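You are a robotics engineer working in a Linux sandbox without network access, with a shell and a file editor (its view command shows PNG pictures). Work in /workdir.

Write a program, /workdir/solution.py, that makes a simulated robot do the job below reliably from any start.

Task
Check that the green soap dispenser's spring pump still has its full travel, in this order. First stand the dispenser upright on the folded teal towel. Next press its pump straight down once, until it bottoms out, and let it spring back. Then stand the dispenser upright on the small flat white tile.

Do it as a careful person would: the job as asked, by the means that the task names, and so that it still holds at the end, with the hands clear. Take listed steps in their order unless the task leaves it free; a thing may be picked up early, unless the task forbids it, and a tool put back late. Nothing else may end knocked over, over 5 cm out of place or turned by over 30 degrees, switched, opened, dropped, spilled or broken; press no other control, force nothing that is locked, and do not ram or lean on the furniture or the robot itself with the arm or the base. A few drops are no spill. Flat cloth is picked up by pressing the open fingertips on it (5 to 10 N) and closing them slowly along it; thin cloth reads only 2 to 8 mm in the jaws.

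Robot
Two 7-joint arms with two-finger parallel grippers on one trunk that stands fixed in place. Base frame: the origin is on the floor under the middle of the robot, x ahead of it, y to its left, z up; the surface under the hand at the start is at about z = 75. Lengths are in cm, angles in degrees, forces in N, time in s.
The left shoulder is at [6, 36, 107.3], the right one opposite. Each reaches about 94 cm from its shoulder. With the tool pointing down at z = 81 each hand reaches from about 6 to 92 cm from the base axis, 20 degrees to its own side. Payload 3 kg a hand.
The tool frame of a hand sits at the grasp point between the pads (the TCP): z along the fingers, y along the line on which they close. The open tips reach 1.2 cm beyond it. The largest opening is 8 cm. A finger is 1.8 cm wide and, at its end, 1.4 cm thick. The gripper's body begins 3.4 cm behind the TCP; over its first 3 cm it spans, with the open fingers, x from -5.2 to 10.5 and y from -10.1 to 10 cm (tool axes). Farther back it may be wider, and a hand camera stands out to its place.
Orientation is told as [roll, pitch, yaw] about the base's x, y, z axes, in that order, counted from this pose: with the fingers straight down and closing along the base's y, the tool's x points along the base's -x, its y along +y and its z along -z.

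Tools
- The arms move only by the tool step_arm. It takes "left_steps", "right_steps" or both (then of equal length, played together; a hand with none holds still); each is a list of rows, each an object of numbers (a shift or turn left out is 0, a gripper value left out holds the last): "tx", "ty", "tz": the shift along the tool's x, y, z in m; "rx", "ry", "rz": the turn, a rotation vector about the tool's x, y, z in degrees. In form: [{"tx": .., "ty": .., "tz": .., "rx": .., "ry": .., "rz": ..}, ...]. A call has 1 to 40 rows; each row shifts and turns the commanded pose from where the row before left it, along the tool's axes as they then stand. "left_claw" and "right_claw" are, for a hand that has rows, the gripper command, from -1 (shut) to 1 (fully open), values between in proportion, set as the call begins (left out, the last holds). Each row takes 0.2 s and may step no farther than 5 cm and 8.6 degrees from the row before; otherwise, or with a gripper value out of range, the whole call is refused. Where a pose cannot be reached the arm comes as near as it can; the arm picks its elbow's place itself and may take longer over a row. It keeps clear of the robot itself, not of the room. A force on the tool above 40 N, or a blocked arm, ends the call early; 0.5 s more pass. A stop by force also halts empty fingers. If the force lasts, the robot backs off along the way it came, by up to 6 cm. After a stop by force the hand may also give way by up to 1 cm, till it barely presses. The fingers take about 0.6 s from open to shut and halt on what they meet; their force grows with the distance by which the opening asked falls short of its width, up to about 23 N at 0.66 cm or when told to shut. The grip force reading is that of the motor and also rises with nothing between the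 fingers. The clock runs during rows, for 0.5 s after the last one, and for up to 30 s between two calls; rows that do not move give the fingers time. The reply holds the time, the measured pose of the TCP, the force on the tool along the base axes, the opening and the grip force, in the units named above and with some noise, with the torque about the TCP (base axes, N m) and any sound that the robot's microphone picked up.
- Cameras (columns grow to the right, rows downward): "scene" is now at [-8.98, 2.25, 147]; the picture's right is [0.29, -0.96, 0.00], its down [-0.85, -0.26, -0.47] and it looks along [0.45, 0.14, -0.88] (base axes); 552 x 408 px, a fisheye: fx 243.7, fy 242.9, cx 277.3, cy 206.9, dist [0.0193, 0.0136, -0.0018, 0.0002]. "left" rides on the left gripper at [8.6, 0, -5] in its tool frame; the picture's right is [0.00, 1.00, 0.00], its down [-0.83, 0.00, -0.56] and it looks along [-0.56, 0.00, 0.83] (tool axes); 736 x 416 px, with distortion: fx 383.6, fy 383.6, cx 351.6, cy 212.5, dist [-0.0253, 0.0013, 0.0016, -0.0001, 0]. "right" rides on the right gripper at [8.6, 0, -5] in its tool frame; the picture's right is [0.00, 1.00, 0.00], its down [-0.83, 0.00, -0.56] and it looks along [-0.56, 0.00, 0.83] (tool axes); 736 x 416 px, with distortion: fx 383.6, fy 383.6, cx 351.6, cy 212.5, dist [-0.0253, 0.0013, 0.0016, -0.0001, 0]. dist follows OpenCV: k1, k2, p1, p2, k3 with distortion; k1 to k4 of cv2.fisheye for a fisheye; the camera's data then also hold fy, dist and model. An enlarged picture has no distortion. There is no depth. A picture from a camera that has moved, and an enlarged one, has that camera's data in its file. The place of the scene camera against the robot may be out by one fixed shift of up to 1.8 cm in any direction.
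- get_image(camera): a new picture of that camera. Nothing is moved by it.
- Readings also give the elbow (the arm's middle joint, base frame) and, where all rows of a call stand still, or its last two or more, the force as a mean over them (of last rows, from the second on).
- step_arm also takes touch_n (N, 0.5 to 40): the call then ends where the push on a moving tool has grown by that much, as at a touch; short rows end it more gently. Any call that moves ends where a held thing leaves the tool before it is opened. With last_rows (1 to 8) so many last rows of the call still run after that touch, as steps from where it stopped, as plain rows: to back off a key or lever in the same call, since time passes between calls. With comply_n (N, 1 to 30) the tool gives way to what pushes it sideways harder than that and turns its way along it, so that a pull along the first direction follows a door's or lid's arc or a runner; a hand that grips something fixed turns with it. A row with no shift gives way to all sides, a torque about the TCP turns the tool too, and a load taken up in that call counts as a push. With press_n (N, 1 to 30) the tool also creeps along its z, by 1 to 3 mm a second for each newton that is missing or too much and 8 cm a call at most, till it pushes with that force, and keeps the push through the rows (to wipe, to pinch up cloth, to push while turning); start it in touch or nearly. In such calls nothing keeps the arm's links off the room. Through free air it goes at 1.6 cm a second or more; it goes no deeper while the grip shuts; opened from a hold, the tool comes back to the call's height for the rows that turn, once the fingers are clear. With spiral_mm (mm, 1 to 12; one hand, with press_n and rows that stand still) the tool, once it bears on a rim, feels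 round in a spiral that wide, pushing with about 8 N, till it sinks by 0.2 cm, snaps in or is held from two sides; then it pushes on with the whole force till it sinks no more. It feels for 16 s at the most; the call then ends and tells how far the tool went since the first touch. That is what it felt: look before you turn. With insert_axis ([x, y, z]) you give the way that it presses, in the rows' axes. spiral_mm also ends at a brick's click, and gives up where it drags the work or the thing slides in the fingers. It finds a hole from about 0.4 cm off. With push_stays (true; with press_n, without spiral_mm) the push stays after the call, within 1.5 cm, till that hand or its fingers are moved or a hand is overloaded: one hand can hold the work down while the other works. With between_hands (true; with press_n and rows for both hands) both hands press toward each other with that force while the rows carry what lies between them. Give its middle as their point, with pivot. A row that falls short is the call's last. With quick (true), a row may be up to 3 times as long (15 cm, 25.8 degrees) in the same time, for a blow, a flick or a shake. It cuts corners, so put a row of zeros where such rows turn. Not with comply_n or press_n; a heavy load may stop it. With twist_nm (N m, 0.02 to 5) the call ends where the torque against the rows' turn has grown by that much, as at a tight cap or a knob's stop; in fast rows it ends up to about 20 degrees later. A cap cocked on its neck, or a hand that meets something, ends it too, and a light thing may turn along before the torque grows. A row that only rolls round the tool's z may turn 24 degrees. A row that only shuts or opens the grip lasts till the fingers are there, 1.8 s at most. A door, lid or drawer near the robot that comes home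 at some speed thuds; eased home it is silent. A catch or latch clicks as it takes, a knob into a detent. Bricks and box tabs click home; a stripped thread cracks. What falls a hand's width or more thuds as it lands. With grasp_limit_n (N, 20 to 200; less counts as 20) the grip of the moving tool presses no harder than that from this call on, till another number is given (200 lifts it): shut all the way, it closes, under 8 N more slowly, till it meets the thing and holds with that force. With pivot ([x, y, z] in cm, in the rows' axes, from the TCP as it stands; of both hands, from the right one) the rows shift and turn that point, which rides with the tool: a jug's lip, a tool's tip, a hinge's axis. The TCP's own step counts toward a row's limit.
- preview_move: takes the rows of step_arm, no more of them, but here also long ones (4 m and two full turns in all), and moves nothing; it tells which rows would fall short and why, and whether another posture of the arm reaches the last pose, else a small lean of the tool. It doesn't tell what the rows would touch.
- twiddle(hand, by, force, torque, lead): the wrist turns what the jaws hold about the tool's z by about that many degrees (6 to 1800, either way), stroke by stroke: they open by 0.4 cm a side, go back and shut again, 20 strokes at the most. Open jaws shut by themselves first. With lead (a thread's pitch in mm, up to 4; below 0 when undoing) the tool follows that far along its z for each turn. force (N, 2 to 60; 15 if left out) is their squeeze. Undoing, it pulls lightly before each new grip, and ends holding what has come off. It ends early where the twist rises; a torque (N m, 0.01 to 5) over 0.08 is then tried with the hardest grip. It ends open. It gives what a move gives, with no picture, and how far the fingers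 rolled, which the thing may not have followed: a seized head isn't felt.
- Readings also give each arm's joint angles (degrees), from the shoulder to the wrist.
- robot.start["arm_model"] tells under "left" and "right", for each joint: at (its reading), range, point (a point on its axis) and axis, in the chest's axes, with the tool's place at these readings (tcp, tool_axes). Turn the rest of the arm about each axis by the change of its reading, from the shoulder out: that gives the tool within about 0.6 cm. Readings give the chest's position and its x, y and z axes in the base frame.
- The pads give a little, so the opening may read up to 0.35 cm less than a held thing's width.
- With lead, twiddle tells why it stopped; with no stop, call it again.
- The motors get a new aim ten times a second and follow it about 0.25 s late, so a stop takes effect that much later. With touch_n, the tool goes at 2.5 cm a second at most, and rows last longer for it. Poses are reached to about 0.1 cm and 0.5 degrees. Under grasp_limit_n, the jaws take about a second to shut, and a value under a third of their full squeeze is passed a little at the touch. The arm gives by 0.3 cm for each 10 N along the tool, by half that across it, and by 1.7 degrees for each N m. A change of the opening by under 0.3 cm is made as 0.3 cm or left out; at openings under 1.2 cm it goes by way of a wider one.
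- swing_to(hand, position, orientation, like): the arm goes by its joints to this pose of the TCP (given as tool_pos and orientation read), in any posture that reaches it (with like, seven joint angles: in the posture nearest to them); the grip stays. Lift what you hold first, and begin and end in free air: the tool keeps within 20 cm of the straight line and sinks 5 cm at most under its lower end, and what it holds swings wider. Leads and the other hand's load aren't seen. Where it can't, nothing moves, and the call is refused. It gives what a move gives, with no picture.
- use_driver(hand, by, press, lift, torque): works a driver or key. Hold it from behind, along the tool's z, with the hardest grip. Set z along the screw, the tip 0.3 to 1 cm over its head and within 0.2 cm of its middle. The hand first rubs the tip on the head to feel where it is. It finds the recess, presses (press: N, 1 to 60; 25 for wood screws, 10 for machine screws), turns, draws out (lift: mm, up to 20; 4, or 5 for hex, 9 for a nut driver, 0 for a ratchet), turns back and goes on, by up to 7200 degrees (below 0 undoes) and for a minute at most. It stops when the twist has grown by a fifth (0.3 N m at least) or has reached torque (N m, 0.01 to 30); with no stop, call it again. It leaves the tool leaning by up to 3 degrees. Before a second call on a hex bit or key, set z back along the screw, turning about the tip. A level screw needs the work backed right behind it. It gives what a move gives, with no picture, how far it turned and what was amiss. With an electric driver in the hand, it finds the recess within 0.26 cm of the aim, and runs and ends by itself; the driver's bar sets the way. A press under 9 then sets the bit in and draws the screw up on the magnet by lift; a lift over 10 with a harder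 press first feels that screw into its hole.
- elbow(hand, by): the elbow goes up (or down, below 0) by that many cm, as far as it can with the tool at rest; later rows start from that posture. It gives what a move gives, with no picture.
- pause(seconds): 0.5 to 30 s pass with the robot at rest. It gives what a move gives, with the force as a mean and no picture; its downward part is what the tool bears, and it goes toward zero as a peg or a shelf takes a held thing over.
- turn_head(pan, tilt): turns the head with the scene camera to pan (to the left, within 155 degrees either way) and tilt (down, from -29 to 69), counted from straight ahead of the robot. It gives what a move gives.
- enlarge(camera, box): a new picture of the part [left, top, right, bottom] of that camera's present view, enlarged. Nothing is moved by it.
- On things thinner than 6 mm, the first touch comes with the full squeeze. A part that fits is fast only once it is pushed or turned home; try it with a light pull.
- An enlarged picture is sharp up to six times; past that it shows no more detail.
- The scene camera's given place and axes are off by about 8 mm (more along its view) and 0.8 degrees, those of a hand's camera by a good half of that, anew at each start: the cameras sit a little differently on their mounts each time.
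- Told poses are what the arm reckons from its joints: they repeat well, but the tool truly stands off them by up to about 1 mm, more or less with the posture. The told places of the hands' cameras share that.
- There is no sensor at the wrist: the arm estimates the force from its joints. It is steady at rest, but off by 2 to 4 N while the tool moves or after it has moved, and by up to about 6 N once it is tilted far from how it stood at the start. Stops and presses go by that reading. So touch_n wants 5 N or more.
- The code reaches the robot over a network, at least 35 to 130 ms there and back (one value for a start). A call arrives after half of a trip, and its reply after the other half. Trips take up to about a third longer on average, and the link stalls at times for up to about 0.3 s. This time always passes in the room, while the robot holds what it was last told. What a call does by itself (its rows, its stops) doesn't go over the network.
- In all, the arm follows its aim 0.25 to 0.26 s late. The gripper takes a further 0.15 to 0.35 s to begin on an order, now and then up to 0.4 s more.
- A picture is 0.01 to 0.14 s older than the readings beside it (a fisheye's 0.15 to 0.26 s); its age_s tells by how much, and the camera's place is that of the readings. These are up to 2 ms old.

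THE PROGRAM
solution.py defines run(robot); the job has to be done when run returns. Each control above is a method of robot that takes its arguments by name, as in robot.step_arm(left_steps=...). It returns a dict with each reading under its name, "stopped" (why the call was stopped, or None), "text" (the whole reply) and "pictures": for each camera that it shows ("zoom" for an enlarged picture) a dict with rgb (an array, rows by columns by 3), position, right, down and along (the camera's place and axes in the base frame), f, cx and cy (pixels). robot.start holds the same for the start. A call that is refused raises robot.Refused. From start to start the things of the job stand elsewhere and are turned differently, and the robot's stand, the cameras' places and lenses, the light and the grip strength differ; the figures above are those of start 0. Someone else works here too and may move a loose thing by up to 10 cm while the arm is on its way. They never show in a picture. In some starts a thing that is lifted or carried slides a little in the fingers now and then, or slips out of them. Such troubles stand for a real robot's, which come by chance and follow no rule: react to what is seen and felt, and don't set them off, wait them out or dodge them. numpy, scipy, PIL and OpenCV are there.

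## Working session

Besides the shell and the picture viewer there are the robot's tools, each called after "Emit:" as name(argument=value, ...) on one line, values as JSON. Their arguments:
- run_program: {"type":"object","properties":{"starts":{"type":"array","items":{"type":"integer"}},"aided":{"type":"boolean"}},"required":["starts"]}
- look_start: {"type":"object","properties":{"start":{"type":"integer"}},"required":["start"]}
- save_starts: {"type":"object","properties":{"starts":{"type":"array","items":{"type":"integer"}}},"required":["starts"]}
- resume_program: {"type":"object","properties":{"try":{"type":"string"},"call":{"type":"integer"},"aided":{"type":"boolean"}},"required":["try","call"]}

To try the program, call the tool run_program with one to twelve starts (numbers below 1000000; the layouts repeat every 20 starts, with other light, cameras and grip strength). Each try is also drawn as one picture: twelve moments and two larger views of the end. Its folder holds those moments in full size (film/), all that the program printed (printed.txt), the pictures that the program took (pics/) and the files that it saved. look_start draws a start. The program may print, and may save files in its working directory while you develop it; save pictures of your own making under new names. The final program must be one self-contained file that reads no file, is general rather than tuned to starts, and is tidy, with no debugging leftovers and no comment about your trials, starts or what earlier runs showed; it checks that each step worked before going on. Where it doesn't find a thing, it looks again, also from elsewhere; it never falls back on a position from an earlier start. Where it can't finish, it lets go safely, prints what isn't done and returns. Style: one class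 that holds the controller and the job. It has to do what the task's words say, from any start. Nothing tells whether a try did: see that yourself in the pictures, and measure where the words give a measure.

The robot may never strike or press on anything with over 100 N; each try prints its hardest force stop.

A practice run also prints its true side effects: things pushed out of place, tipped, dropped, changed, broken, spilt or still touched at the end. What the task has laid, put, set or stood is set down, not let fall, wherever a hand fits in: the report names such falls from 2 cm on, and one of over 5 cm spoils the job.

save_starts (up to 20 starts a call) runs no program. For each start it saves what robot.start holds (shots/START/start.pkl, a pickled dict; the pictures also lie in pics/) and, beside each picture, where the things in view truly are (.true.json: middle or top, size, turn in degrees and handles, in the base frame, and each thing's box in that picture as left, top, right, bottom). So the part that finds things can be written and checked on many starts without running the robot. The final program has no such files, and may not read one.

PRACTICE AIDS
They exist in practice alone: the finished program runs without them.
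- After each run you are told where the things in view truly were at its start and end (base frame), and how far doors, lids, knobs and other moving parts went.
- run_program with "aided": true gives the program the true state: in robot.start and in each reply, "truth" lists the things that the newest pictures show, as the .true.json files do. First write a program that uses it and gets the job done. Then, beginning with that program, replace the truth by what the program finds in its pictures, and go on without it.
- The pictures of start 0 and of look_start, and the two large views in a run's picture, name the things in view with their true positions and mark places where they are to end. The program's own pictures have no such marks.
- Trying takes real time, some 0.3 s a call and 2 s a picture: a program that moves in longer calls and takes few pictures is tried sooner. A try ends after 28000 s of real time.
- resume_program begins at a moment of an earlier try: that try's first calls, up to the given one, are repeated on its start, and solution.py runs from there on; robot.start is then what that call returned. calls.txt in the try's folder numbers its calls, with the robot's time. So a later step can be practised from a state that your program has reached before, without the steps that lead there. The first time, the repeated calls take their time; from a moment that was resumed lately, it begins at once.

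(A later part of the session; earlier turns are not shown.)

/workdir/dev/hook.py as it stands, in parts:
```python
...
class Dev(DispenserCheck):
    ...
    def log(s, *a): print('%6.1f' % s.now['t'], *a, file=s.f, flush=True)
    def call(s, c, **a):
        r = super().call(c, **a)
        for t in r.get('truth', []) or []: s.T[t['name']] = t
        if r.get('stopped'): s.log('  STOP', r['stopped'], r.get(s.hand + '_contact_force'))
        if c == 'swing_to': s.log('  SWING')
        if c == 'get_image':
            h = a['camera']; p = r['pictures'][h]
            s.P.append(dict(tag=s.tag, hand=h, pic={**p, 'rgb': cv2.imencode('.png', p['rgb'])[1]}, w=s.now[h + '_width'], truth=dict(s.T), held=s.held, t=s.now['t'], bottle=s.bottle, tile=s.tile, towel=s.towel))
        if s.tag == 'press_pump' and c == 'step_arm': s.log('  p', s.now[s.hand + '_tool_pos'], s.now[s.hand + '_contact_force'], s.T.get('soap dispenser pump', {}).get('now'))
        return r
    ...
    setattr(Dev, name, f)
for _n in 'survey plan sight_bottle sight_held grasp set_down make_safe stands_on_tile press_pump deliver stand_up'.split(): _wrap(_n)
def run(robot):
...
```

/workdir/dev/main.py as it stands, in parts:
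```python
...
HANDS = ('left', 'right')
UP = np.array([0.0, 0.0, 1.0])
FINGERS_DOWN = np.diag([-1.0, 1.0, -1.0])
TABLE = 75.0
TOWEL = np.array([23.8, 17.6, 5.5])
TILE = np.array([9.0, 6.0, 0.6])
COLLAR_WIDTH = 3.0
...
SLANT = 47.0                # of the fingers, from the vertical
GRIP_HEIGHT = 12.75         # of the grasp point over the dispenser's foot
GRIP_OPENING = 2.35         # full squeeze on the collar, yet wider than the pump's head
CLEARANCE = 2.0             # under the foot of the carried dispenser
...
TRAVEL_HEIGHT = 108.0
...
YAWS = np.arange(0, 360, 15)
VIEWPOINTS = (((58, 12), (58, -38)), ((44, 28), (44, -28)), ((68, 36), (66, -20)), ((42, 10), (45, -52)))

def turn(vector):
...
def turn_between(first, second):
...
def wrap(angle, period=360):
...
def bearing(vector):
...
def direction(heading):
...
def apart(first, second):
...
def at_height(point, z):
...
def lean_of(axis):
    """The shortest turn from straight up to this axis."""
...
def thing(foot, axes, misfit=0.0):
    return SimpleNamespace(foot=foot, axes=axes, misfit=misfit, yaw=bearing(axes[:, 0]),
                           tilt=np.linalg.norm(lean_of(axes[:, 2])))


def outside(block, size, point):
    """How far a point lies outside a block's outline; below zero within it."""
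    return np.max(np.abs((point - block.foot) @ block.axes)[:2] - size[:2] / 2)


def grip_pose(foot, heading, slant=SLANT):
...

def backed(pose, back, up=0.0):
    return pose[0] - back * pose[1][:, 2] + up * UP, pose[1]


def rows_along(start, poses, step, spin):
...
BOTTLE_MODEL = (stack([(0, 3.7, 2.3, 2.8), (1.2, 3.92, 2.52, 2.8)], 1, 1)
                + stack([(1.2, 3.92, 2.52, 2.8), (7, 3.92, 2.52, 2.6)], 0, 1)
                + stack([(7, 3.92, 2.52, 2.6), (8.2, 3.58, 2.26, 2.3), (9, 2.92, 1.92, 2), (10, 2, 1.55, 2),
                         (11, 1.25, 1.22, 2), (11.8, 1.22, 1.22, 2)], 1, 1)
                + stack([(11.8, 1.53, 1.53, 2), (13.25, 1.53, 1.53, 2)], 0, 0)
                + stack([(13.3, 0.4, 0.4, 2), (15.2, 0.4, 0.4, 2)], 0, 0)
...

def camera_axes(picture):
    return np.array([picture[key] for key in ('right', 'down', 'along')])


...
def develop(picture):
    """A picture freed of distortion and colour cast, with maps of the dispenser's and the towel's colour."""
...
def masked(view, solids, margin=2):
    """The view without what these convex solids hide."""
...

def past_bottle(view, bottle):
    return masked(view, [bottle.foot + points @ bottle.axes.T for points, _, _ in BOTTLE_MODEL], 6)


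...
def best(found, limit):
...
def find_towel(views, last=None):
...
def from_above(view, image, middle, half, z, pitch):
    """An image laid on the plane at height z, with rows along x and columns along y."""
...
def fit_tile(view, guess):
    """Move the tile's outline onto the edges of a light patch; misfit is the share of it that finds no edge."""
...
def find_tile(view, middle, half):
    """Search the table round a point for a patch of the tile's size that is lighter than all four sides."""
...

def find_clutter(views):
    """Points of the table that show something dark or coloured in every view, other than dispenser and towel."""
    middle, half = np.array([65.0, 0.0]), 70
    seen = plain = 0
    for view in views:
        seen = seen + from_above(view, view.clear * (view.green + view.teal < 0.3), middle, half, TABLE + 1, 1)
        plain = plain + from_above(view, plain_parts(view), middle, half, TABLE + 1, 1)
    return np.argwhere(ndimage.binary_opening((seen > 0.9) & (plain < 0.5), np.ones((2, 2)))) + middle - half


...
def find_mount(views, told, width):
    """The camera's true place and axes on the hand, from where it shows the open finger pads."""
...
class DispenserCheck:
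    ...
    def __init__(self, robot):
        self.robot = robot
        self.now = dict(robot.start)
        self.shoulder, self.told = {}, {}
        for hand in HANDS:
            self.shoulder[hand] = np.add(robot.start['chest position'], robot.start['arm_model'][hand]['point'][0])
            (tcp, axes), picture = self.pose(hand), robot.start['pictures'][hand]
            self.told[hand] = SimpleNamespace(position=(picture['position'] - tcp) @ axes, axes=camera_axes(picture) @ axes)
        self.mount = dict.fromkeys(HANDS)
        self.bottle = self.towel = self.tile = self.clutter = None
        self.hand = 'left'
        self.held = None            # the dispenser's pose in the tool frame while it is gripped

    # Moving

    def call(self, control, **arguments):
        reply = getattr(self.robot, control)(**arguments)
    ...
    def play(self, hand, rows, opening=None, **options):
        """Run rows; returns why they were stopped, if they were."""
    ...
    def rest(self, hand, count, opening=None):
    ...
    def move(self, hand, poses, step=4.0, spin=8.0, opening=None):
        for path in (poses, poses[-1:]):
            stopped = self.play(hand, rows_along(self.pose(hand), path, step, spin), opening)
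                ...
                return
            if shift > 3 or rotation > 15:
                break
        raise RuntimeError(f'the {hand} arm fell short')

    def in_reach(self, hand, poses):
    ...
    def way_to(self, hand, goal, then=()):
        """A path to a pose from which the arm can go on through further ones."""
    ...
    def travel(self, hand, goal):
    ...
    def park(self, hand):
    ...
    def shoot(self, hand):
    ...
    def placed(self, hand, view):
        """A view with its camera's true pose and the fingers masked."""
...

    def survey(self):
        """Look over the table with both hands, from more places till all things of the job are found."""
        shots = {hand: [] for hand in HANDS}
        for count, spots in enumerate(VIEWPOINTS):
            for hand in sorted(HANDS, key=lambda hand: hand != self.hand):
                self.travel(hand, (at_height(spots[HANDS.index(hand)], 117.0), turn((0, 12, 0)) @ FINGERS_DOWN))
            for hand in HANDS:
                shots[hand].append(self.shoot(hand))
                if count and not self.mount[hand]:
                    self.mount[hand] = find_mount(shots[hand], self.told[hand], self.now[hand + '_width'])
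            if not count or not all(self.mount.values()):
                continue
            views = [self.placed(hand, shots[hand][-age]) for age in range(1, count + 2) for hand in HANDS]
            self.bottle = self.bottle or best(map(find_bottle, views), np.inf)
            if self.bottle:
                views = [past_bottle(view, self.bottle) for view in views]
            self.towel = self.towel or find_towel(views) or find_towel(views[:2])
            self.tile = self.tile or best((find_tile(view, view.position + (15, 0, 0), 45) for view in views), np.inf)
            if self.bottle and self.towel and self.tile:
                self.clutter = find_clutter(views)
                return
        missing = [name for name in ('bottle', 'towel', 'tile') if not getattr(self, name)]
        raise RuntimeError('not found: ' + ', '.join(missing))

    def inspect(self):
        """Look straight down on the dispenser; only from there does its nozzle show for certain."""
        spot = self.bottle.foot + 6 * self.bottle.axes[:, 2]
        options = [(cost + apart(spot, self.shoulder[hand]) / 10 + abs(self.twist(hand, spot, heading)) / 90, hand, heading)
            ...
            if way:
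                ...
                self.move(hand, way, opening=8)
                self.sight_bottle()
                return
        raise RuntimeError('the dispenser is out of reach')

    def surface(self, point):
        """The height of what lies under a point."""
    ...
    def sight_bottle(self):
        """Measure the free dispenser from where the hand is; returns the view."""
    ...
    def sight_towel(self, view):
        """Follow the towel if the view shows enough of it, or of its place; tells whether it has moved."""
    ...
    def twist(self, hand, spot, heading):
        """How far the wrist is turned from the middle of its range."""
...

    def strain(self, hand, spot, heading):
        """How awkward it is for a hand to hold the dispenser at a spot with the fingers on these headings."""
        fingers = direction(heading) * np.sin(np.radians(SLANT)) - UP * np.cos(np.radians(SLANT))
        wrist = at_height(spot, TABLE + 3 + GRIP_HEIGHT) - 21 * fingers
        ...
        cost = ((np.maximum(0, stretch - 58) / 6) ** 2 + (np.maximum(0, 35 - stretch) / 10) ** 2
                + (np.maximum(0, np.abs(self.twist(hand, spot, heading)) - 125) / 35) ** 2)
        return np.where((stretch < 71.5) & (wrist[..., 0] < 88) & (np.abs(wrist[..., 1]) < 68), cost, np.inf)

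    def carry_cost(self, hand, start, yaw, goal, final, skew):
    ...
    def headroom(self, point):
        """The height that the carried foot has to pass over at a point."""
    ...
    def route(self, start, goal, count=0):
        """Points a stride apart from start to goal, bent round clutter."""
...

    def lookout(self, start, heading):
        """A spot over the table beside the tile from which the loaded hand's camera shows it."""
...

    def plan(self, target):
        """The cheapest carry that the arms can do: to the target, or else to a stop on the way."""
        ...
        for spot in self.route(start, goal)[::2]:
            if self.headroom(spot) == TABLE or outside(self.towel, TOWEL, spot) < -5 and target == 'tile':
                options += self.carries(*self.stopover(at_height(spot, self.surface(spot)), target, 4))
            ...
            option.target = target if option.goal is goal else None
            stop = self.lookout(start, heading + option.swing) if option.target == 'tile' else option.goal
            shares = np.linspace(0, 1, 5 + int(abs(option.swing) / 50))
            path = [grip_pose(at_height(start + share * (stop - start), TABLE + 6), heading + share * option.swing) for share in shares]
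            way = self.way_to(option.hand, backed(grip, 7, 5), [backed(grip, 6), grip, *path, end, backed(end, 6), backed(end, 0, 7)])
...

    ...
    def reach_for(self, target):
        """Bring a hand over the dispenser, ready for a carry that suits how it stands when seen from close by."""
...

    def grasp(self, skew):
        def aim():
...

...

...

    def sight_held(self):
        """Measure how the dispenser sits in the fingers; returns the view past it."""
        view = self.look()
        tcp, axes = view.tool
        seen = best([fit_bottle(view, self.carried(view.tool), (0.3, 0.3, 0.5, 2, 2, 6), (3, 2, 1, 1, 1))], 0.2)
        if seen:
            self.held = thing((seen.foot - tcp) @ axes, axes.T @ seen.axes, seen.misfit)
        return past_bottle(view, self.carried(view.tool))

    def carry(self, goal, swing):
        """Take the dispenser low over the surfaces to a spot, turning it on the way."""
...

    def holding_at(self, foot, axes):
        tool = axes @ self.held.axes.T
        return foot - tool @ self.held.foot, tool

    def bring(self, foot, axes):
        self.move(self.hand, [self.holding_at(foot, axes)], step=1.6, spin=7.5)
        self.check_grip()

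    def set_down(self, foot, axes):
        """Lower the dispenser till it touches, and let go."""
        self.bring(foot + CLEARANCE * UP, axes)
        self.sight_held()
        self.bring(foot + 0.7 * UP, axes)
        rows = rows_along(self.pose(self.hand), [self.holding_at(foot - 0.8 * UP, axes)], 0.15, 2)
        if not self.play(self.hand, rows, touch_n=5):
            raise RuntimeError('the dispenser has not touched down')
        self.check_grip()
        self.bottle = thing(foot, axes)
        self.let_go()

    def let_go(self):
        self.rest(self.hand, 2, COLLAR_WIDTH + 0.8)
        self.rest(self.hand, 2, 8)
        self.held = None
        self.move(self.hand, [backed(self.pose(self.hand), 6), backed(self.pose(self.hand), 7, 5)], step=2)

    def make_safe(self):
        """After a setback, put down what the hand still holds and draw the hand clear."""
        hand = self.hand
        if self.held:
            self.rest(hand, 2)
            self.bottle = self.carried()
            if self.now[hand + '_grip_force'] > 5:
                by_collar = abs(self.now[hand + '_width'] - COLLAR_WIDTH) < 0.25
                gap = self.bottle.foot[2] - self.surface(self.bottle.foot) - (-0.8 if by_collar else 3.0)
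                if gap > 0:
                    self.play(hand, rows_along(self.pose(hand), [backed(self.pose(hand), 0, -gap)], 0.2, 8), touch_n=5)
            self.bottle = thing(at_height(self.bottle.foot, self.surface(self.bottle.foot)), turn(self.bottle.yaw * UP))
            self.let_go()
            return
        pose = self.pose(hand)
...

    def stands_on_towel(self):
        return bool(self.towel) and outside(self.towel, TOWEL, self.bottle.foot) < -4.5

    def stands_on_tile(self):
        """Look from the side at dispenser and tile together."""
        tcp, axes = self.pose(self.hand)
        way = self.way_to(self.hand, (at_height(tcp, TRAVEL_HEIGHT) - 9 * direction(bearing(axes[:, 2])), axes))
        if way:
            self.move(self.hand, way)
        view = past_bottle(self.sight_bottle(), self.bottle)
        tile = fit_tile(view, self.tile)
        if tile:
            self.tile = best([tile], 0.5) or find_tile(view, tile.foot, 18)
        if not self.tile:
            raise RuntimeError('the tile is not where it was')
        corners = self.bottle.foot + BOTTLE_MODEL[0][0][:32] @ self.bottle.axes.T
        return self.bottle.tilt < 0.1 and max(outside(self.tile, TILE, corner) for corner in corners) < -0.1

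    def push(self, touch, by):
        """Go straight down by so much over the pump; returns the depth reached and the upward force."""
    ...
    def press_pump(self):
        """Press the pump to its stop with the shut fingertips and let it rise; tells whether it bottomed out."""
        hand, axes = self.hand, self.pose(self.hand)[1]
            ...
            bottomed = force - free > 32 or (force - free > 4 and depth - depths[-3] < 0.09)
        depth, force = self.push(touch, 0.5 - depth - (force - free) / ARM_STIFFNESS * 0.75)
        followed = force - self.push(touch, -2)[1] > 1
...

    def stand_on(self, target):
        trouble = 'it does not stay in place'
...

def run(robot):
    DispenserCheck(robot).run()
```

```bash
cd /workdir && cp dev/main.py dev/main_v1.py && python - <<'E'
p='/workdir/dev/main.py'; s=open(p).read()
def rep(a,b,n=1):
    global s
    assert s.count(a)>=1,a
    s=s.replace(a,b) if n==0 else s.replace(a,b,n)
def between(a,b,new):
    global s
    i=s.index(a); j=s.index(b,i); s=s[:i]+new+s[j:]
rep("VIEWPOINTS = (((58, 12), (58, -38)), ((44, 28), (44, -28)), ((68, 36), (66, -20)), ((42, 10), (45, -52)))",
"""VIEWPOINTS = (((58, 12), (58, -38)), ((44, 28), (44, -28)), ((42, 10), (42, -46)), ((64, 38), (64, -48)), ((66, 24), (66, -22)))
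STEPS = ('stand the dispenser on the towel', 'press the pump', 'stand the dispenser on the tile')""")
rep('''    return SimpleNamespace(foot=foot, axes=axes, misfit=misfit, yaw=bearing(axes[:, 0]),
                           tilt=np.linalg.norm(lean_of(axes[:, 2])))
''','''    lean = lean_of(axes[:, 2])
    return SimpleNamespace(foot=foot, axes=axes, misfit=misfit, lean=lean, tilt=np.linalg.norm(lean),
                           yaw=bearing(turn(-lean) @ axes[:, 0]))
''')
rep('''def backed(pose''','''def grip_on(bottle, skew, slant=SLANT):
    """The grip on the collar, however the dispenser leans, with the nozzle so skew to the fingers."""
    tcp, axes = grip_pose(np.zeros(3), bottle.yaw - skew, slant)
    return bottle.foot + turn(bottle.lean) @ tcp, turn(bottle.lean) @ axes


def backed(pose''')
rep('''def camera_axes(picture):''','''def raising(bottle, swivel):
    """Poses that raise a lying dispenser on the edge of its foot and swivel it half way up."""
    def depth(axes):
        return -(BOTTLE_MODEL[0][0] @ axes[2]).min()

    poses = []
    for share in np.linspace(0, 3, 10 + int(abs(swivel) / 20)):
        lean = np.interp(share, (0, 1, 2, 3), (1, 0.55, 0.4, 0))
        axes = turn(swivel * np.clip(share - 1, 0, 1) * UP) @ turn((lean - 1) * bottle.lean) @ bottle.axes
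        shift = 2.5 * (1 - lean) * bottle.axes[:, 2] * (1, 1, 0) + (0.3 + depth(axes) - depth(bottle.axes)) * UP
        poses.append(thing(bottle.foot + shift, axes))
    return poses


def camera_axes(picture):''')
rep('''def past_bottle(view, bottle):
    return masked(view, [bottle.foot + points @ bottle.axes.T for points, _, _ in BOTTLE_MODEL], 6)''',
'''def past_bottle(view, bottle, margin=6):
    return masked(view, [bottle.foot + points @ bottle.axes.T for points, _, _ in BOTTLE_MODEL], margin)''')
rep('''def find_clutter(views):''','''def confirmed(sightings):
    """The best tile that two views show at the same place, which no patch on the floor does."""
    tiles = [tile for tile in sightings if tile]
    return best((tile for tile in tiles if sum(apart(tile.foot, other.foot) < 1.5 for other in tiles) > 1), np.inf)


def find_clutter(views):''')
rep('''        self.held = None            # the dispenser's pose in the tool frame while it is gripped
''','''        self.held = None            # the dispenser's pose in the tool frame while it is gripped
        self.trail = []             # its poses since it was picked up
        self.tried = []             # hands and headings with which an arm fell short
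        self.done = 0               # how many of the steps are done
''')
rep('''            if shift > 3 or rotation > 15:
                break
''','''            if shift > 3 or rotation > 15:
                break
        self.tried.append((hand, bearing(poses[-1][1][:, 2])))
''')
between("    def survey(self):","    def inspect(self):",'''    def survey(self):
        """Look over the table with both hands, from more places till all things of the job are found."""
        shots, tiles = {hand: [] for hand in HANDS}, []
        for count, spots in enumerate(VIEWPOINTS):
            for k in sorted((0, 1), key=lambda k: apart(self.pose(HANDS[k])[0][:2], spots[1 - k])):
                self.travel(HANDS[k], (at_height(spots[k], 117.0), turn((0, 12, 0)) @ FINGERS_DOWN))
            for hand in HANDS:
                shots[hand].append(self.shoot(hand))
                if count and not self.mount[hand]:
                    self.mount[hand] = find_mount(shots[hand], self.told[hand], self.now[hand + '_width'])
            if not count or not all(self.mount.values()):
                continue
            views = [self.placed(hand, shots[hand][k]) for k in range(count + 1) for hand in HANDS]
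            self.bottle = self.bottle or best(map(find_bottle, views), np.inf)
            if self.bottle:
                views = [past_bottle(view, self.bottle) for view in views]
            self.towel = self.towel or find_towel(views) or find_towel(views[-2:])
            if not self.tile:
                tiles += [find_tile(view, view.position + (15, 0, 0), 45) for view in views[len(tiles):]]
                self.tile = confirmed(tiles)
            if self.bottle and self.towel and self.tile:
                self.clutter = find_clutter(views)
                return
        missing = [name for name in ('bottle', 'towel', 'tile') if not getattr(self, name)]
        raise RuntimeError('not found: ' + ', '.join(missing))

''')
rep('''    def strain(self, hand, spot, heading):''','''    def strain(self, hand, spot, heading, slant=SLANT):''')
rep("np.sin(np.radians(SLANT)) - UP * np.cos(np.radians(SLANT))","np.sin(np.radians(slant)) - UP * np.cos(np.radians(slant))")
rep('''                + (np.maximum(0, np.abs(self.twist(hand, spot, heading)) - 125) / 35) ** 2)
''','''                + (np.maximum(0, np.abs(self.twist(hand, spot, heading)) - 125) / 35) ** 2
                + sum(2.0 * (np.abs(wrap(heading - tried)) < 15) for other, tried in self.tried if other == hand))
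''')
between("    def lookout(self, start, heading):","    def plan(self, target):",'''    def is_level(self, point):
        """Whether the dispenser can stand at a point, clear of rims and clutter."""
        return self.headroom(point) == TABLE or bool(self.towel) and outside(self.towel, TOWEL, point) < -5

    def lookout(self, axes):
        """A spot beside the tile from which the loaded hand's camera shows it past the dispenser."""
        start, view = self.carried().foot, develop(self.robot.start['pictures'][self.hand])

        def cost(spot):
            view.tool = self.holding_at(at_height(spot, self.headroom(spot) + CLEARANCE), axes)
            past = past_bottle(self.placed(self.hand, view), self.carried(view.tool))
            hidden = 1 - from_above(past, past.clear, self.tile.foot, 5, TABLE + TILE[2], 1).mean()
            toward_edge = max(0, min(start[0], self.tile.foot[0]) - spot[0])
            return (apart(spot, start) + apart(spot, self.tile.foot) + 3 * (self.headroom(spot) - TABLE) + 80 * hidden
                    + 10 * toward_edge + 3 * self.strain(self.hand, spot, bearing(view.tool[1][:, 2])))

        return min((self.tile.foot + radius * direction(angle) for radius in (9, 12, 15) for angle in range(0, 360, 15)), key=cost)

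''')
rep("            if self.headroom(spot) == TABLE or outside(self.towel, TOWEL, spot) < -5 and target == 'tile':",
    "            if self.is_level(spot) and (target == 'tile' or self.surface(spot) == TABLE):")
rep("            stop = self.lookout(start, heading + option.swing) if option.target == 'tile' else option.goal\n","")
rep("            path = [grip_pose(at_height(start + share * (stop - start), TABLE + 6), heading + share * option.swing) for share in shares]",
    "            path = [grip_pose(at_height(start + share * (option.goal - start), TABLE + 6), heading + share * option.swing)\n                    for share in shares]")
between("    def grasp(self, skew):","    def sight_held(self):",'''    def grasp(self, skew, slant=SLANT):
        """Take a last close look, go in and close on the collar."""
        expected = grip_on(self.bottle, skew, slant)
        self.move(self.hand, [backed(expected, 6)], step=2.5)
        self.sight_bottle()
        grip = grip_on(self.bottle, skew, slant)
        if np.linalg.norm(grip[0] - expected[0]) > 1 or np.linalg.norm(turn_between(grip[1], expected[1])) > 10:
            raise RuntimeError('the dispenser has moved')
        self.move(self.hand, [backed(grip, 5), grip], step=1.5)
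        self.rest(self.hand, 2, COLLAR_WIDTH + 0.8)
        self.rest(self.hand, 3, GRIP_OPENING)
        self.held, self.trail = in_frame(self.bottle, self.pose(self.hand)), []
        self.check_grip()

    def carried(self, tool=None):
        tcp, axes = tool or self.pose(self.hand)
        return thing(tcp + axes @ self.held.foot, axes @ self.held.axes)

    def has_collar(self):
        return abs(self.now[self.hand + '_width'] - COLLAR_WIDTH) < 0.25 and self.now[self.hand + '_grip_force'] > 5

    def check_grip(self):
        if not self.has_collar():
            self.rest(self.hand, 1)
        if not self.has_collar():
            raise RuntimeError('the collar is not in the jaws')

''')
rep('''        tcp, axes = view.tool
        seen = best(''','''        seen = best(''')
rep("            self.held = thing((seen.foot - tcp) @ axes, axes.T @ seen.axes, seen.misfit)","            self.held = in_frame(seen, view.tool)")
rep('''def outside(block''','''def in_frame(item, pose):
    return thing((item.foot - pose[0]) @ pose[1], pose[1].T @ item.axes, item.misfit)


def outside(block''')
between("    def carry(self, goal, swing):","    def stands_on_towel(self):",'''    def holding_at(self, foot, axes):
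        tool = axes @ self.held.axes.T
        return foot - tool @ self.held.foot, tool

    def bring(self, foot, axes):
        self.move(self.hand, [self.holding_at(foot, axes)], step=1.6, spin=7.5)
        self.check_grip()

    def pass_through(self, foot, axes):
        self.bring(foot, axes)
        self.trail.append((foot, axes))

    def carry(self, goal, swing):
        """Take the dispenser low over the surfaces to a spot, turning it on the way."""
        start = self.carried()
        points = self.route(start.foot, goal, int(np.ceil(abs(swing) / 14)))
        for k in range(1, len(points)):
            level = max(self.headroom(points[k - 1]), self.headroom(points[k])) + CLEARANCE
            before, after = (turn((start.yaw + swing * n / (len(points) - 1)) * UP) for n in (k - 1, k))
            if abs(self.carried().foot[2] - level) > 1:
                self.pass_through(at_height(points[k - 1], level), before)
            self.pass_through(at_height(points[k], level), after)
            if (k % 4 == 1 or k == len(points) - 1) and self.sight_towel(self.sight_held()):
                raise RuntimeError('the towel has moved')

    def lower(self, by):
        """Go straight down till something is touched; tells whether it was."""
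        pose = self.pose(self.hand)
        return bool(self.play(self.hand, rows_along(pose, [backed(pose, 0, -by)], 0.15, 8), touch_n=5))

    def set_down(self, foot, axes):
        """Lower the dispenser till it stands, and let go; returns the height at which it touched."""
        self.bring(foot + CLEARANCE * UP, axes)
        self.sight_held()
        self.bring(foot + 0.7 * UP, axes)
        touched = self.lower(1.5)
        if touched and self.carried().foot[2] > foot[2] + 0.4 and self.has_collar():
            touched = self.lower(1.2)
        self.check_grip()
        if not touched:
            raise RuntimeError('the dispenser has not touched down')
        height = self.carried().foot[2]
        self.let_go()
        return height

    def let_go(self):
        bottle = self.carried()
        self.bottle = thing(at_height(bottle.foot, self.surface(bottle.foot)), turn(bottle.yaw * UP))
        self.rest(self.hand, 2, COLLAR_WIDTH + 0.8)
        self.rest(self.hand, 2, 8)
        self.held = None
        self.move(self.hand, [backed(self.pose(self.hand), 6), backed(self.pose(self.hand), 7, 5)], step=2)

    def make_safe(self):
        """After a setback, put what the hand holds on the last level spot that it passed, and draw the hand clear."""
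        pose = self.pose(self.hand)
        if not self.held and pose[0][2] < TRAVEL_HEIGHT - 2:
            self.play(self.hand, rows_along(pose, [backed(pose, 4), backed(pose, 4, 5)], 2, 8), 8)
        while self.held:
            self.rest(self.hand, 1)
            if self.has_collar() and self.trail:
                self.bring(*self.trail.pop())
            bottle, here = self.carried(), not (self.has_collar() and self.trail)
            if here or bottle.tilt < 5 and self.is_level(bottle.foot):
                gap = bottle.foot[2] - self.surface(bottle.foot) + (0.8 if self.has_collar() else -HEAD_ABOVE_GRIP)
                if gap < 0 or self.now[self.hand + '_grip_force'] < 5 or self.lower(gap) or here:
                    self.let_go()
                    self.sight_bottle()

    def stand_up(self):
        """Take the toppled dispenser by its collar and raise it on its foot."""
        bottle, heading = self.bottle, bearing(self.bottle.axes[:, 2])
        skew = wrap(bottle.yaw - heading)
        cramped = abs(skew) > 135 or self.headroom(bottle.foot + 22 * bottle.axes[:, 2]) > bottle.foot[2]
        options = [(self.strain(hand, bottle.foot, heading + swivel, slant) + abs(swivel) / 60 + 5 * (cramped != (slant > 80)),
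                    hand, slant, swivel) for hand in HANDS for slant in (72, 86) for swivel in range(-210, 211, 30)]
        for _, hand, slant, swivel in sorted(options):
            grip = grip_on(bottle, skew, slant)
            held = in_frame(bottle, grip)
            path = [(pose.foot - pose.axes @ held.axes.T @ held.foot, pose.axes @ held.axes.T) for pose in raising(bottle, swivel)]
            way = self.way_to(hand, backed(grip, 14), [grip, *path, backed(path[-1], 6), backed(path[-1], 7, 5)])
            if way:
                break
        else:
            raise RuntimeError('no arm can raise the dispenser from there')
        self.park(HANDS[hand == 'left'])
        self.hand = hand
        self.move(hand, way, opening=8)
        self.sight_bottle()
        if np.linalg.norm(turn_between(self.bottle.axes, bottle.axes)) > 25:
            raise RuntimeError('the dispenser lies otherwise than it seemed')
        self.grasp(skew, slant)
        for pose in raising(self.bottle, swivel):
            self.pass_through(pose.foot, pose.axes)
        start = self.carried()
        spots = [start.foot + radius * direction(angle) for radius in range(0, 16, 3) for angle in range(-90, 91, 30)]
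        spot = next(filter(self.is_level, spots), self.towel.foot)
        self.carry(spot, 0)
        self.set_down(at_height(spot, self.surface(spot)), turn(start.yaw * UP))
        self.inspect()

    def deliver(self, target):
        """One carry; tells whether the dispenser now stands as it should on the target."""
        option = self.reach_for(target)
        self.grasp(option.skew)
        goal, final = option.goal, option.final
        if option.target == 'tile':
            self.carry(self.lookout(turn(final * UP)), option.swing)
            view, last = self.sight_held(), self.tile
            self.tile = find_tile(view, last.foot, 18) or best([fit_tile(view, last)], 0.3)
            if not self.tile:
                raise RuntimeError('the tile is not where it was')
            goal, final = self.goal('tile')[0], final + wrap(self.tile.yaw - final, 180)
            self.carry(goal, wrap(final - self.carried().yaw))
        else:
            self.carry(goal, option.swing)
        height = self.set_down(goal, turn(final * UP))
        self.sight_bottle()
        if self.bottle.tilt > 0.1 or option.target != target:
            return False
        return self.stands_on_tile(height) if target == 'tile' else self.stands_on_towel()

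''')
between("    def stands_on_towel(self):","    def push(self, touch, by):",'''    def stands_on_towel(self):
        return bool(self.towel) and self.bottle.tilt < 0.1 and outside(self.towel, TOWEL, self.bottle.foot) < -4.5

    def stands_on_tile(self, height):
        """Look from the side at dispenser and tile together; where the tile is covered, go by the height of the touch."""
        tcp, axes = self.pose(self.hand)
        way = self.way_to(self.hand, (at_height(tcp, TRAVEL_HEIGHT) - 9 * direction(bearing(axes[:, 2])), axes))
        if way:
            self.move(self.hand, way)
        view = past_bottle(self.sight_bottle(), self.bottle, 2)
        self.tile = (find_tile(view, self.tile.foot, 18) or best([fit_tile(view, self.tile)], 0.4)
                     or height > TABLE + TILE[2] / 2 and self.tile)
        if not self.tile:
            raise RuntimeError('the tile is not where it was')
        corners = self.bottle.foot + BOTTLE_MODEL[0][0][:32] @ self.bottle.axes.T
        return self.bottle.tilt < 0.1 and max(outside(self.tile, TILE, corner) for corner in corners) < -0.1

''')
rep('''let it rise; tells whether it bottomed out."""''','''let it rise."""''')
rep('''        depth, force = self.push(touch, 0.5 - depth''','''        self.done += bottomed
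        depth, force = self.push(touch, 0.5 - depth''')
rep('''        self.sight_bottle()
        return bottomed
''','''        self.sight_bottle()
        if not bottomed:
            raise RuntimeError('the pump was missed')
''')
between("    def stand_on(self, target):","def run(robot):",'''    def advance(self):
        """Do the next thing that the state of the job calls for."""
        if not (self.bottle and self.towel and self.tile):
            self.survey()
            self.inspect()
        elif self.bottle.tilt > 20:
            self.stand_up()
        elif self.done == 2:
            self.done += self.deliver('tile')
        elif self.done == 1 and self.stands_on_towel():
            self.press_pump()
        else:
            self.done = int(self.deliver('towel'))

    def attempt(self, action):
        """Tells whether an action went through without a setback."""
        try:
            action()
        except (RuntimeError, self.robot.Refused) as error:
            print(f'Setback: {error}.')
            return False
        return True

    def run(self):
        for _ in range(24):
            if self.done == len(STEPS):
                break
            if not self.attempt(self.advance):
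                any(self.attempt(self.make_safe) for _ in range(40))
        self.attempt(lambda: self.park(self.hand))
        print('Not done: ' + '; '.join(STEPS[self.done:]) + '.' if STEPS[self.done:] else 'All steps are done.')


''')
rep("GRIP_OPENING = 2.35","HEAD_ABOVE_GRIP = 3.0\nGRIP_OPENING = 2.35")
open(p,'w').write(s)
p='/workdir/dev/hook.py'; s=open(p).read()
s=s.replace("s.log('  STOP', r['stopped'],","s.log('  STOP', r['stopped'][:70],")
s=s.replace("press_pump deliver stand_up'","press_pump deliver stand_up lookout'")
open(p,'w').write(s)
E
cat dev/main.py dev/hook.py > solution.py; python -c "import ast;ast.parse(open('/workdir/solution.py').read())"
```

```text
(no output)
```

Emit:
run_program(starts=[2,3,10,14,15,16,17,18], aided=true)

```text
start 2: the program ran to its end; ended at 123 s after 112 calls; force stops 0; side effects: none; picture: runs/013_start2/film.png
truly, at the start (base frame, cm): soap dispenser middle [60.3, 44.2, 81.8], turned 15.0 degrees; folded hand towel middle [64.3, 7.8, 77.7], turned -62.0 degrees; soap dispenser pump middle [59.4, 43.9, 90.8], slid to -0.0 (shut 0.0, open 1.3); swatch tile middle [45.5, -20.0, 75.3], turned 27.0 degrees
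truly, at the end (base frame, cm): soap dispenser middle [45.5, -20.1, 82.5], turned 27.0 degrees; folded hand towel middle [64.3, 7.8, 77.7], turned -62.0 degrees; soap dispenser pump middle [44.7, -20.6, 91.4], slid to -0.0 (shut 0.0, open 1.3); swatch tile middle [45.5, -20.0, 75.3], turned 27.0 degrees
truly, parts that move: soap dispenser pump slides from 0 (shut) to 13 (open) mm: -0 at the start, -0 to 13 on the way, -0 at the end; powder compact lid turns from 0 (shut) to 125 (open) degrees: 110 at the start, 110 to 110 on the way, 110 at the end; mirror head turns from 0 (shut) to 50 (open) degrees: 0 at the start, 0 to 0 on the way, 0 at the end; top left desk drawer slides from 0 (shut) to 380 (open) mm: 0 at the start, 0 to 0 on the way, 0 at the end; sanitiser lid turns from 0 (shut) to 105 (open) degrees: -0 at the start, -0 to -0 on the way, -0 at the end; contour palette lid turns from 0 (shut) to 125 (open) degrees: -0 at the start, -0 to -0 on the way, -0 at the end; middle left desk drawer slides from 0 (shut) to 380 (open) mm: 0 at the start, 0 to 0 on the way, 0 at the end
The pump bottomed out 1.2 cm down (full travel: 1.3 cm) and sprang back.
All steps are done.

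start 3: the program ran to its end; ended at 142 s after 126 calls; force stops 0; side effects: none; picture: runs/013_start3/film.png
truly, at the start (base frame, cm): soap dispenser middle [73.4, 21.8, 81.8], turned 26.0 degrees; folded hand towel middle [82.9, -10.5, 77.7], turned 68.0 degrees; soap dispenser pump middle [72.5, 21.4, 90.8], slid to -0.0 (shut 0.0, open 1.3); swatch tile middle [70.9, -36.5, 75.3], turned 138.0 degrees
truly, at the end (base frame, cm): soap dispenser middle [71.1, -36.6, 82.5], turned 138.0 degrees; folded hand towel middle [82.9, -10.5, 77.7], turned 68.0 degrees; soap dispenser pump middle [71.8, -37.3, 91.4], slid to -0.0 (shut 0.0, open 1.3); swatch tile middle [70.9, -36.5, 75.3], turned 138.0 degrees
truly, parts that move: soap dispenser pump slides from 0 (shut) to 13 (open) mm: -0 at the start, -0 to 13 on the way, -0 at the end; powder compact lid turns from 0 (shut) to 125 (open) degrees: 110.1 at the start, 110.1 to 110.1 on the way, 110.1 at the end; mirror head turns from 0 (shut) to 50 (open) degrees: 0 at the start, 0 to 0 on the way, 0 at the end; mirror light button slides from 0 (shut) to 2 (open) mm: -0 at the start, -0 to -0 on the way, -0 at the end; top left desk drawer slides from 0 (shut) to 380 (open) mm: 0 at the start, 0 to 0 on the way, 0 at the end; sanitiser lid turns from 0 (shut) to 105 (open) degrees: -0 at the start, -0 to -0 on the way, -0 at the end; puff case lid turns from 0 (shut) to 184 (open) degrees: 184 at the start, 184 to 184 on the way, 184 at the end
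The pump bottomed out 1.2 cm down (full travel: 1.3 cm) and sprang back.
All steps are done.

start 10: the program ran to its end; ended at 130 s after 115 calls; force stops 0; side effects: none; picture: runs/013_start10/film.png
truly, at the start (base frame, cm): soap dispenser middle [67.1, 17.7, 81.8], turned -72.0 degrees; folded hand towel middle [87.7, -4.0, 77.7], turned -10.0 degrees; soap dispenser pump middle [66.8, 18.6, 90.8], slid to -0.0 (shut 0.0, open 1.3); swatch tile middle [63.7, -46.7, 75.3], turned 95.0 degrees; powder compact lid middle [85.6, 17.5, 79.9], turned to 110.0 degrees (shut 0.0, open 125.0); powder compact middle [80.0, 18.3, 75.6], turned -98.0 degrees
truly, at the end (base frame, cm): soap dispenser middle [63.8, -46.8, 82.5], turned 96.0 degrees; folded hand towel middle [87.7, -4.0, 77.7], turned -10.0 degrees; soap dispenser pump middle [63.9, -47.7, 91.4], slid to -0.0 (shut 0.0, open 1.3); swatch tile middle [63.7, -46.7, 75.3], turned 95.0 degrees
truly, parts that move: soap dispenser pump slides from 0 (shut) to 13 (open) mm: -0 at the start, -0 to 13 on the way, -0 at the end; powder compact lid turns from 0 (shut) to 125 (open) degrees: 110 at the start, 110 to 110 on the way, 110 at the end
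The pump bottomed out 1.2 cm down (full travel: 1.3 cm) and sprang back.
All steps are done.

start 14: the program ran to its end; ended at 208 s after 190 calls; force stops 0; side effects: none; picture: runs/013_start14/film.png
truly, at the start (base frame, cm): soap dispenser middle [61.3, 35.8, 81.8], turned -24.0 degrees; folded hand towel middle [84.8, -6.3, 77.7], turned 160.0 degrees; soap dispenser pump middle [60.4, 36.2, 90.8], slid to -0.0 (shut 0.0, open 1.3); swatch tile middle [50.7, -39.0, 75.3], turned -174.0 degrees; powder compact middle [75.0, 32.2, 75.6], turned -98.0 degrees; powder compact lid middle [80.6, 31.4, 79.9], turned to 110.0 degrees (shut 0.0, open 125.0)
truly, at the end (base frame, cm): soap dispenser middle [50.4, -39.1, 82.5], turned -175.0 degrees; folded hand towel middle [84.8, -6.3, 77.7], turned 160.0 degrees; soap dispenser pump middle [51.4, -39.1, 91.4], slid to -0.0 (shut 0.0, open 1.3); swatch tile middle [50.7, -39.0, 75.3], turned -174.0 degrees
truly, parts that move: soap dispenser pump slides from 0 (shut) to 13 (open) mm: -0 at the start, -0 to 13 on the way, -0 at the end; powder compact lid turns from 0 (shut) to 125 (open) degrees: 110 at the start, 110 to 110 on the way, 110 at the end; mirror head turns from 0 (shut) to 50 (open) degrees: 0 at the start, 0 to 0 on the way, 0 at the end; mirror light button slides from 0 (shut) to 2 (open) mm: -0 at the start, -0 to -0 on the way, -0 at the end; top left desk drawer slides from 0 (shut) to 380 (open) mm: 0 at the start, 0 to 0 on the way, 0 at the end; contour palette lid turns from 0 (shut) to 125 (open) degrees: -0 at the start, -0 to -0 on the way, -0 at the end; locking flap turns from 0 (shut) to 100 (open) degrees: -0 at the start, -0 to -0 on the way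, -0 at the end
The pump bottomed out 1.2 cm down (full travel: 1.3 cm) and sprang back.
Setback: the right arm fell short.
Setback: the right arm fell short.
All steps are done.

start 15: the program ran to its end; ended at 115 s after 112 calls; force stops 0; side effects: none; picture: runs/013_start15/film.png
truly, at the start (base frame, cm): soap dispenser middle [52.5, -6.5, 81.8], turned 0.0 degrees; folded hand towel middle [73.2, 2.8, 77.7], turned 135.0 degrees; soap dispenser pump middle [51.5, -6.5, 90.8], slid to -0.0 (shut 0.0, open 1.3); swatch tile middle [56.9, -30.6, 75.3], turned -151.0 degrees; powder compact lid middle [70.8, 26.2, 79.9], turned to 110.0 degrees (shut 0.0, open 125.0); powder compact middle [65.2, 27.0, 75.6], turned -98.0 degrees; stained powder puff middle [83.1, -34.3, 77.9]; powder puff middle [83.2, -35.5, 77.8]; powder puff middle [83.8, -36.3, 77.9]; powder puff middle [84.0, -37.1, 78.0]; powder puff middle [83.7, -38.8, 77.7]; powder puff middle [84.5, -40.4, 78.0]; powder puff middle [84.3, -39.6, 77.6]; powder puff middle [84.1, -41.3, 77.7]; powder puff middle [84.4, -43.4, 77.7]; locking flap middle [96.3, -21.8, 89.3], turned to -0.0 degrees (shut 0.0, open 100.0)
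truly, at the end (base frame, cm): soap dispenser middle [57.0, -30.6, 82.5], turned -150.0 degrees; folded hand towel middle [73.2, 2.8, 77.7], turned 135.0 degrees; soap dispenser pump middle [57.9, -30.1, 91.4], slid to -0.0 (shut 0.0, open 1.3); swatch tile middle [56.9, -30.6, 75.3], turned -151.0 degrees
truly, parts that move: soap dispenser pump slides from 0 (shut) to 13 (open) mm: -0 at the start, -0 to 13 on the way, -0 at the end; powder compact lid turns from 0 (shut) to 125 (open) degrees: 110 at the start, 110 to 110 on the way, 110 at the end; locking flap turns from 0 (shut) to 100 (open) degrees: -0 at the start, -0 to -0 on the way, -0 at the end; carry handle turns from 0 (shut) to 90 (open) degrees: 41.6 at the start, 41.6 to 41.6 on the way, 41.6 at the end; puff case lid turns from 0 (shut) to 184 (open) degrees: 184 at the start, 184 to 184 on the way, 184 at the end
The pump bottomed out 1.3 cm down (full travel: 1.3 cm) and sprang back.
All steps are done.

start 16: the program ran to its end; ended at 140 s after 115 calls; force stops 0; side effects: none; picture: runs/013_start16/film.png
truly, at the start (base frame, cm): soap dispenser middle [57.7, 21.6, 81.8], turned 157.0 degrees; folded hand towel middle [78.4, 13.8, 77.7], turned 169.0 degrees; soap dispenser pump middle [58.6, 21.2, 90.8], slid to -0.0 (shut 0.0, open 1.3); swatch tile middle [71.2, -40.1, 75.3], turned 146.0 degrees
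truly, at the end (base frame, cm): soap dispenser middle [71.0, -40.1, 82.5], turned 146.0 degrees; folded hand towel middle [78.4, 13.8, 77.7], turned 169.0 degrees; soap dispenser pump middle [71.9, -40.6, 91.4], slid to -0.0 (shut 0.0, open 1.3); swatch tile middle [71.2, -40.1, 75.3], turned 146.0 degrees
truly, parts that move: soap dispenser pump slides from 0 (shut) to 13 (open) mm: -0 at the start, -0 to 13 on the way, -0 at the end; powder compact lid turns from 0 (shut) to 125 (open) degrees: 110 at the start, 110 to 110 on the way, 110 at the end; top left desk drawer slides from 0 (shut) to 380 (open) mm: 0 at the start, 0 to 0 on the way, 0 at the end; mirror light button slides from 0 (shut) to 2 (open) mm: -0 at the start, -0 to -0 on the way, -0 at the end; mirror head turns from 0 (shut) to 50 (open) degrees: 0 at the start, 0 to 0 on the way, 0 at the end
Setback: the left arm fell short.
The pump bottomed out 1.2 cm down (full travel: 1.3 cm) and sprang back.
All steps are done.

start 17: the program ran to its end; ended at 110 s after 99 calls; force stops 0; side effects: none; picture: runs/013_start17/film.png
truly, at the start (base frame, cm): soap dispenser middle [36.5, 13.5, 81.8], turned -138.0 degrees; folded hand towel middle [57.2, 3.7, 77.7], turned -82.0 degrees; soap dispenser pump middle [37.2, 14.1, 90.8], slid to -0.0 (shut 0.0, open 1.3); swatch tile middle [58.6, -15.6, 75.3], turned -15.0 degrees; powder compact lid middle [75.6, 37.6, 79.9], turned to 110.0 degrees (shut 0.0, open 125.0); lipstick cap middle [80.0, 41.0, 80.1], turned -89.0 degrees; powder compact middle [70.0, 38.4, 75.6], turned -98.0 degrees; mirror head middle [98.2, 38.0, 96.0], turned to 0.0 degrees (shut 0.0, open 50.0); lipstick middle [80.0, 41.0, 78.3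], turned -89.0 degrees; lid middle [75.5, 51.5, 79.8], turned -70.0 degrees; face cream jar middle [75.5, 51.5, 77.5], turned -70.0 degrees
truly, at the end (base frame, cm): soap dispenser middle [58.7, -15.7, 82.5], turned 166.0 degrees; folded hand towel middle [57.2, 3.7, 77.7], turned -82.0 degrees; soap dispenser pump middle [59.6, -16.0, 91.4], slid to -0.0 (shut 0.0, open 1.3); swatch tile middle [58.6, -15.6, 75.3], turned -15.0 degrees
truly, parts that move: soap dispenser pump slides from 0 (shut) to 13 (open) mm: -0 at the start, -0 to 13 on the way, -0 at the end; powder compact lid turns from 0 (shut) to 125 (open) degrees: 110 at the start, 110 to 110 on the way, 110 at the end; mirror head turns from 0 (shut) to 50 (open) degrees: 0 at the start, 0 to 0 on the way, 0 at the end
The pump bottomed out 1.2 cm down (full travel: 1.3 cm) and sprang back.
All steps are done.

start 18: the program ran to its end; ended at 141 s after 131 calls; force stops 0; side effects: none; picture: runs/013_start18/film.png
truly, at the start (base frame, cm): soap dispenser middle [49.1, 42.6, 81.8], turned 156.0 degrees; folded hand towel middle [76.6, -5.7, 77.7], turned 15.0 degrees; soap dispenser pump middle [50.0, 42.2, 90.8], slid to -0.0 (shut 0.0, open 1.3); swatch tile middle [61.2, -38.0, 75.3], turned -130.0 degrees; powder compact lid middle [73.6, 31.2, 79.9], turned to 110.1 degrees (shut 0.0, open 125.0); powder compact middle [68.0, 32.0, 75.6], turned -98.0 degrees
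truly, at the end (base frame, cm): soap dispenser middle [61.1, -38.2, 82.5], turned 50.0 degrees; folded hand towel middle [76.6, -5.7, 77.7], turned 15.0 degrees; soap dispenser pump middle [60.5, -38.9, 91.4], slid to -0.0 (shut 0.0, open 1.3); swatch tile middle [61.2, -38.0, 75.3], turned -130.0 degrees
truly, parts that move: soap dispenser pump slides from 0 (shut) to 13 (open) mm: -0 at the start, -0 to 13 on the way, -0 at the end; powder compact lid turns from 0 (shut) to 125 (open) degrees: 110.1 at the start, 110.1 to 110.1 on the way, 110.1 at the end; top left desk drawer slides from 0 (shut) to 380 (open) mm: 0 at the start, 0 to 0 on the way, 0 at the end
The pump bottomed out 1.3 cm down (full travel: 1.3 cm) and sprang back.
All steps are done.
```

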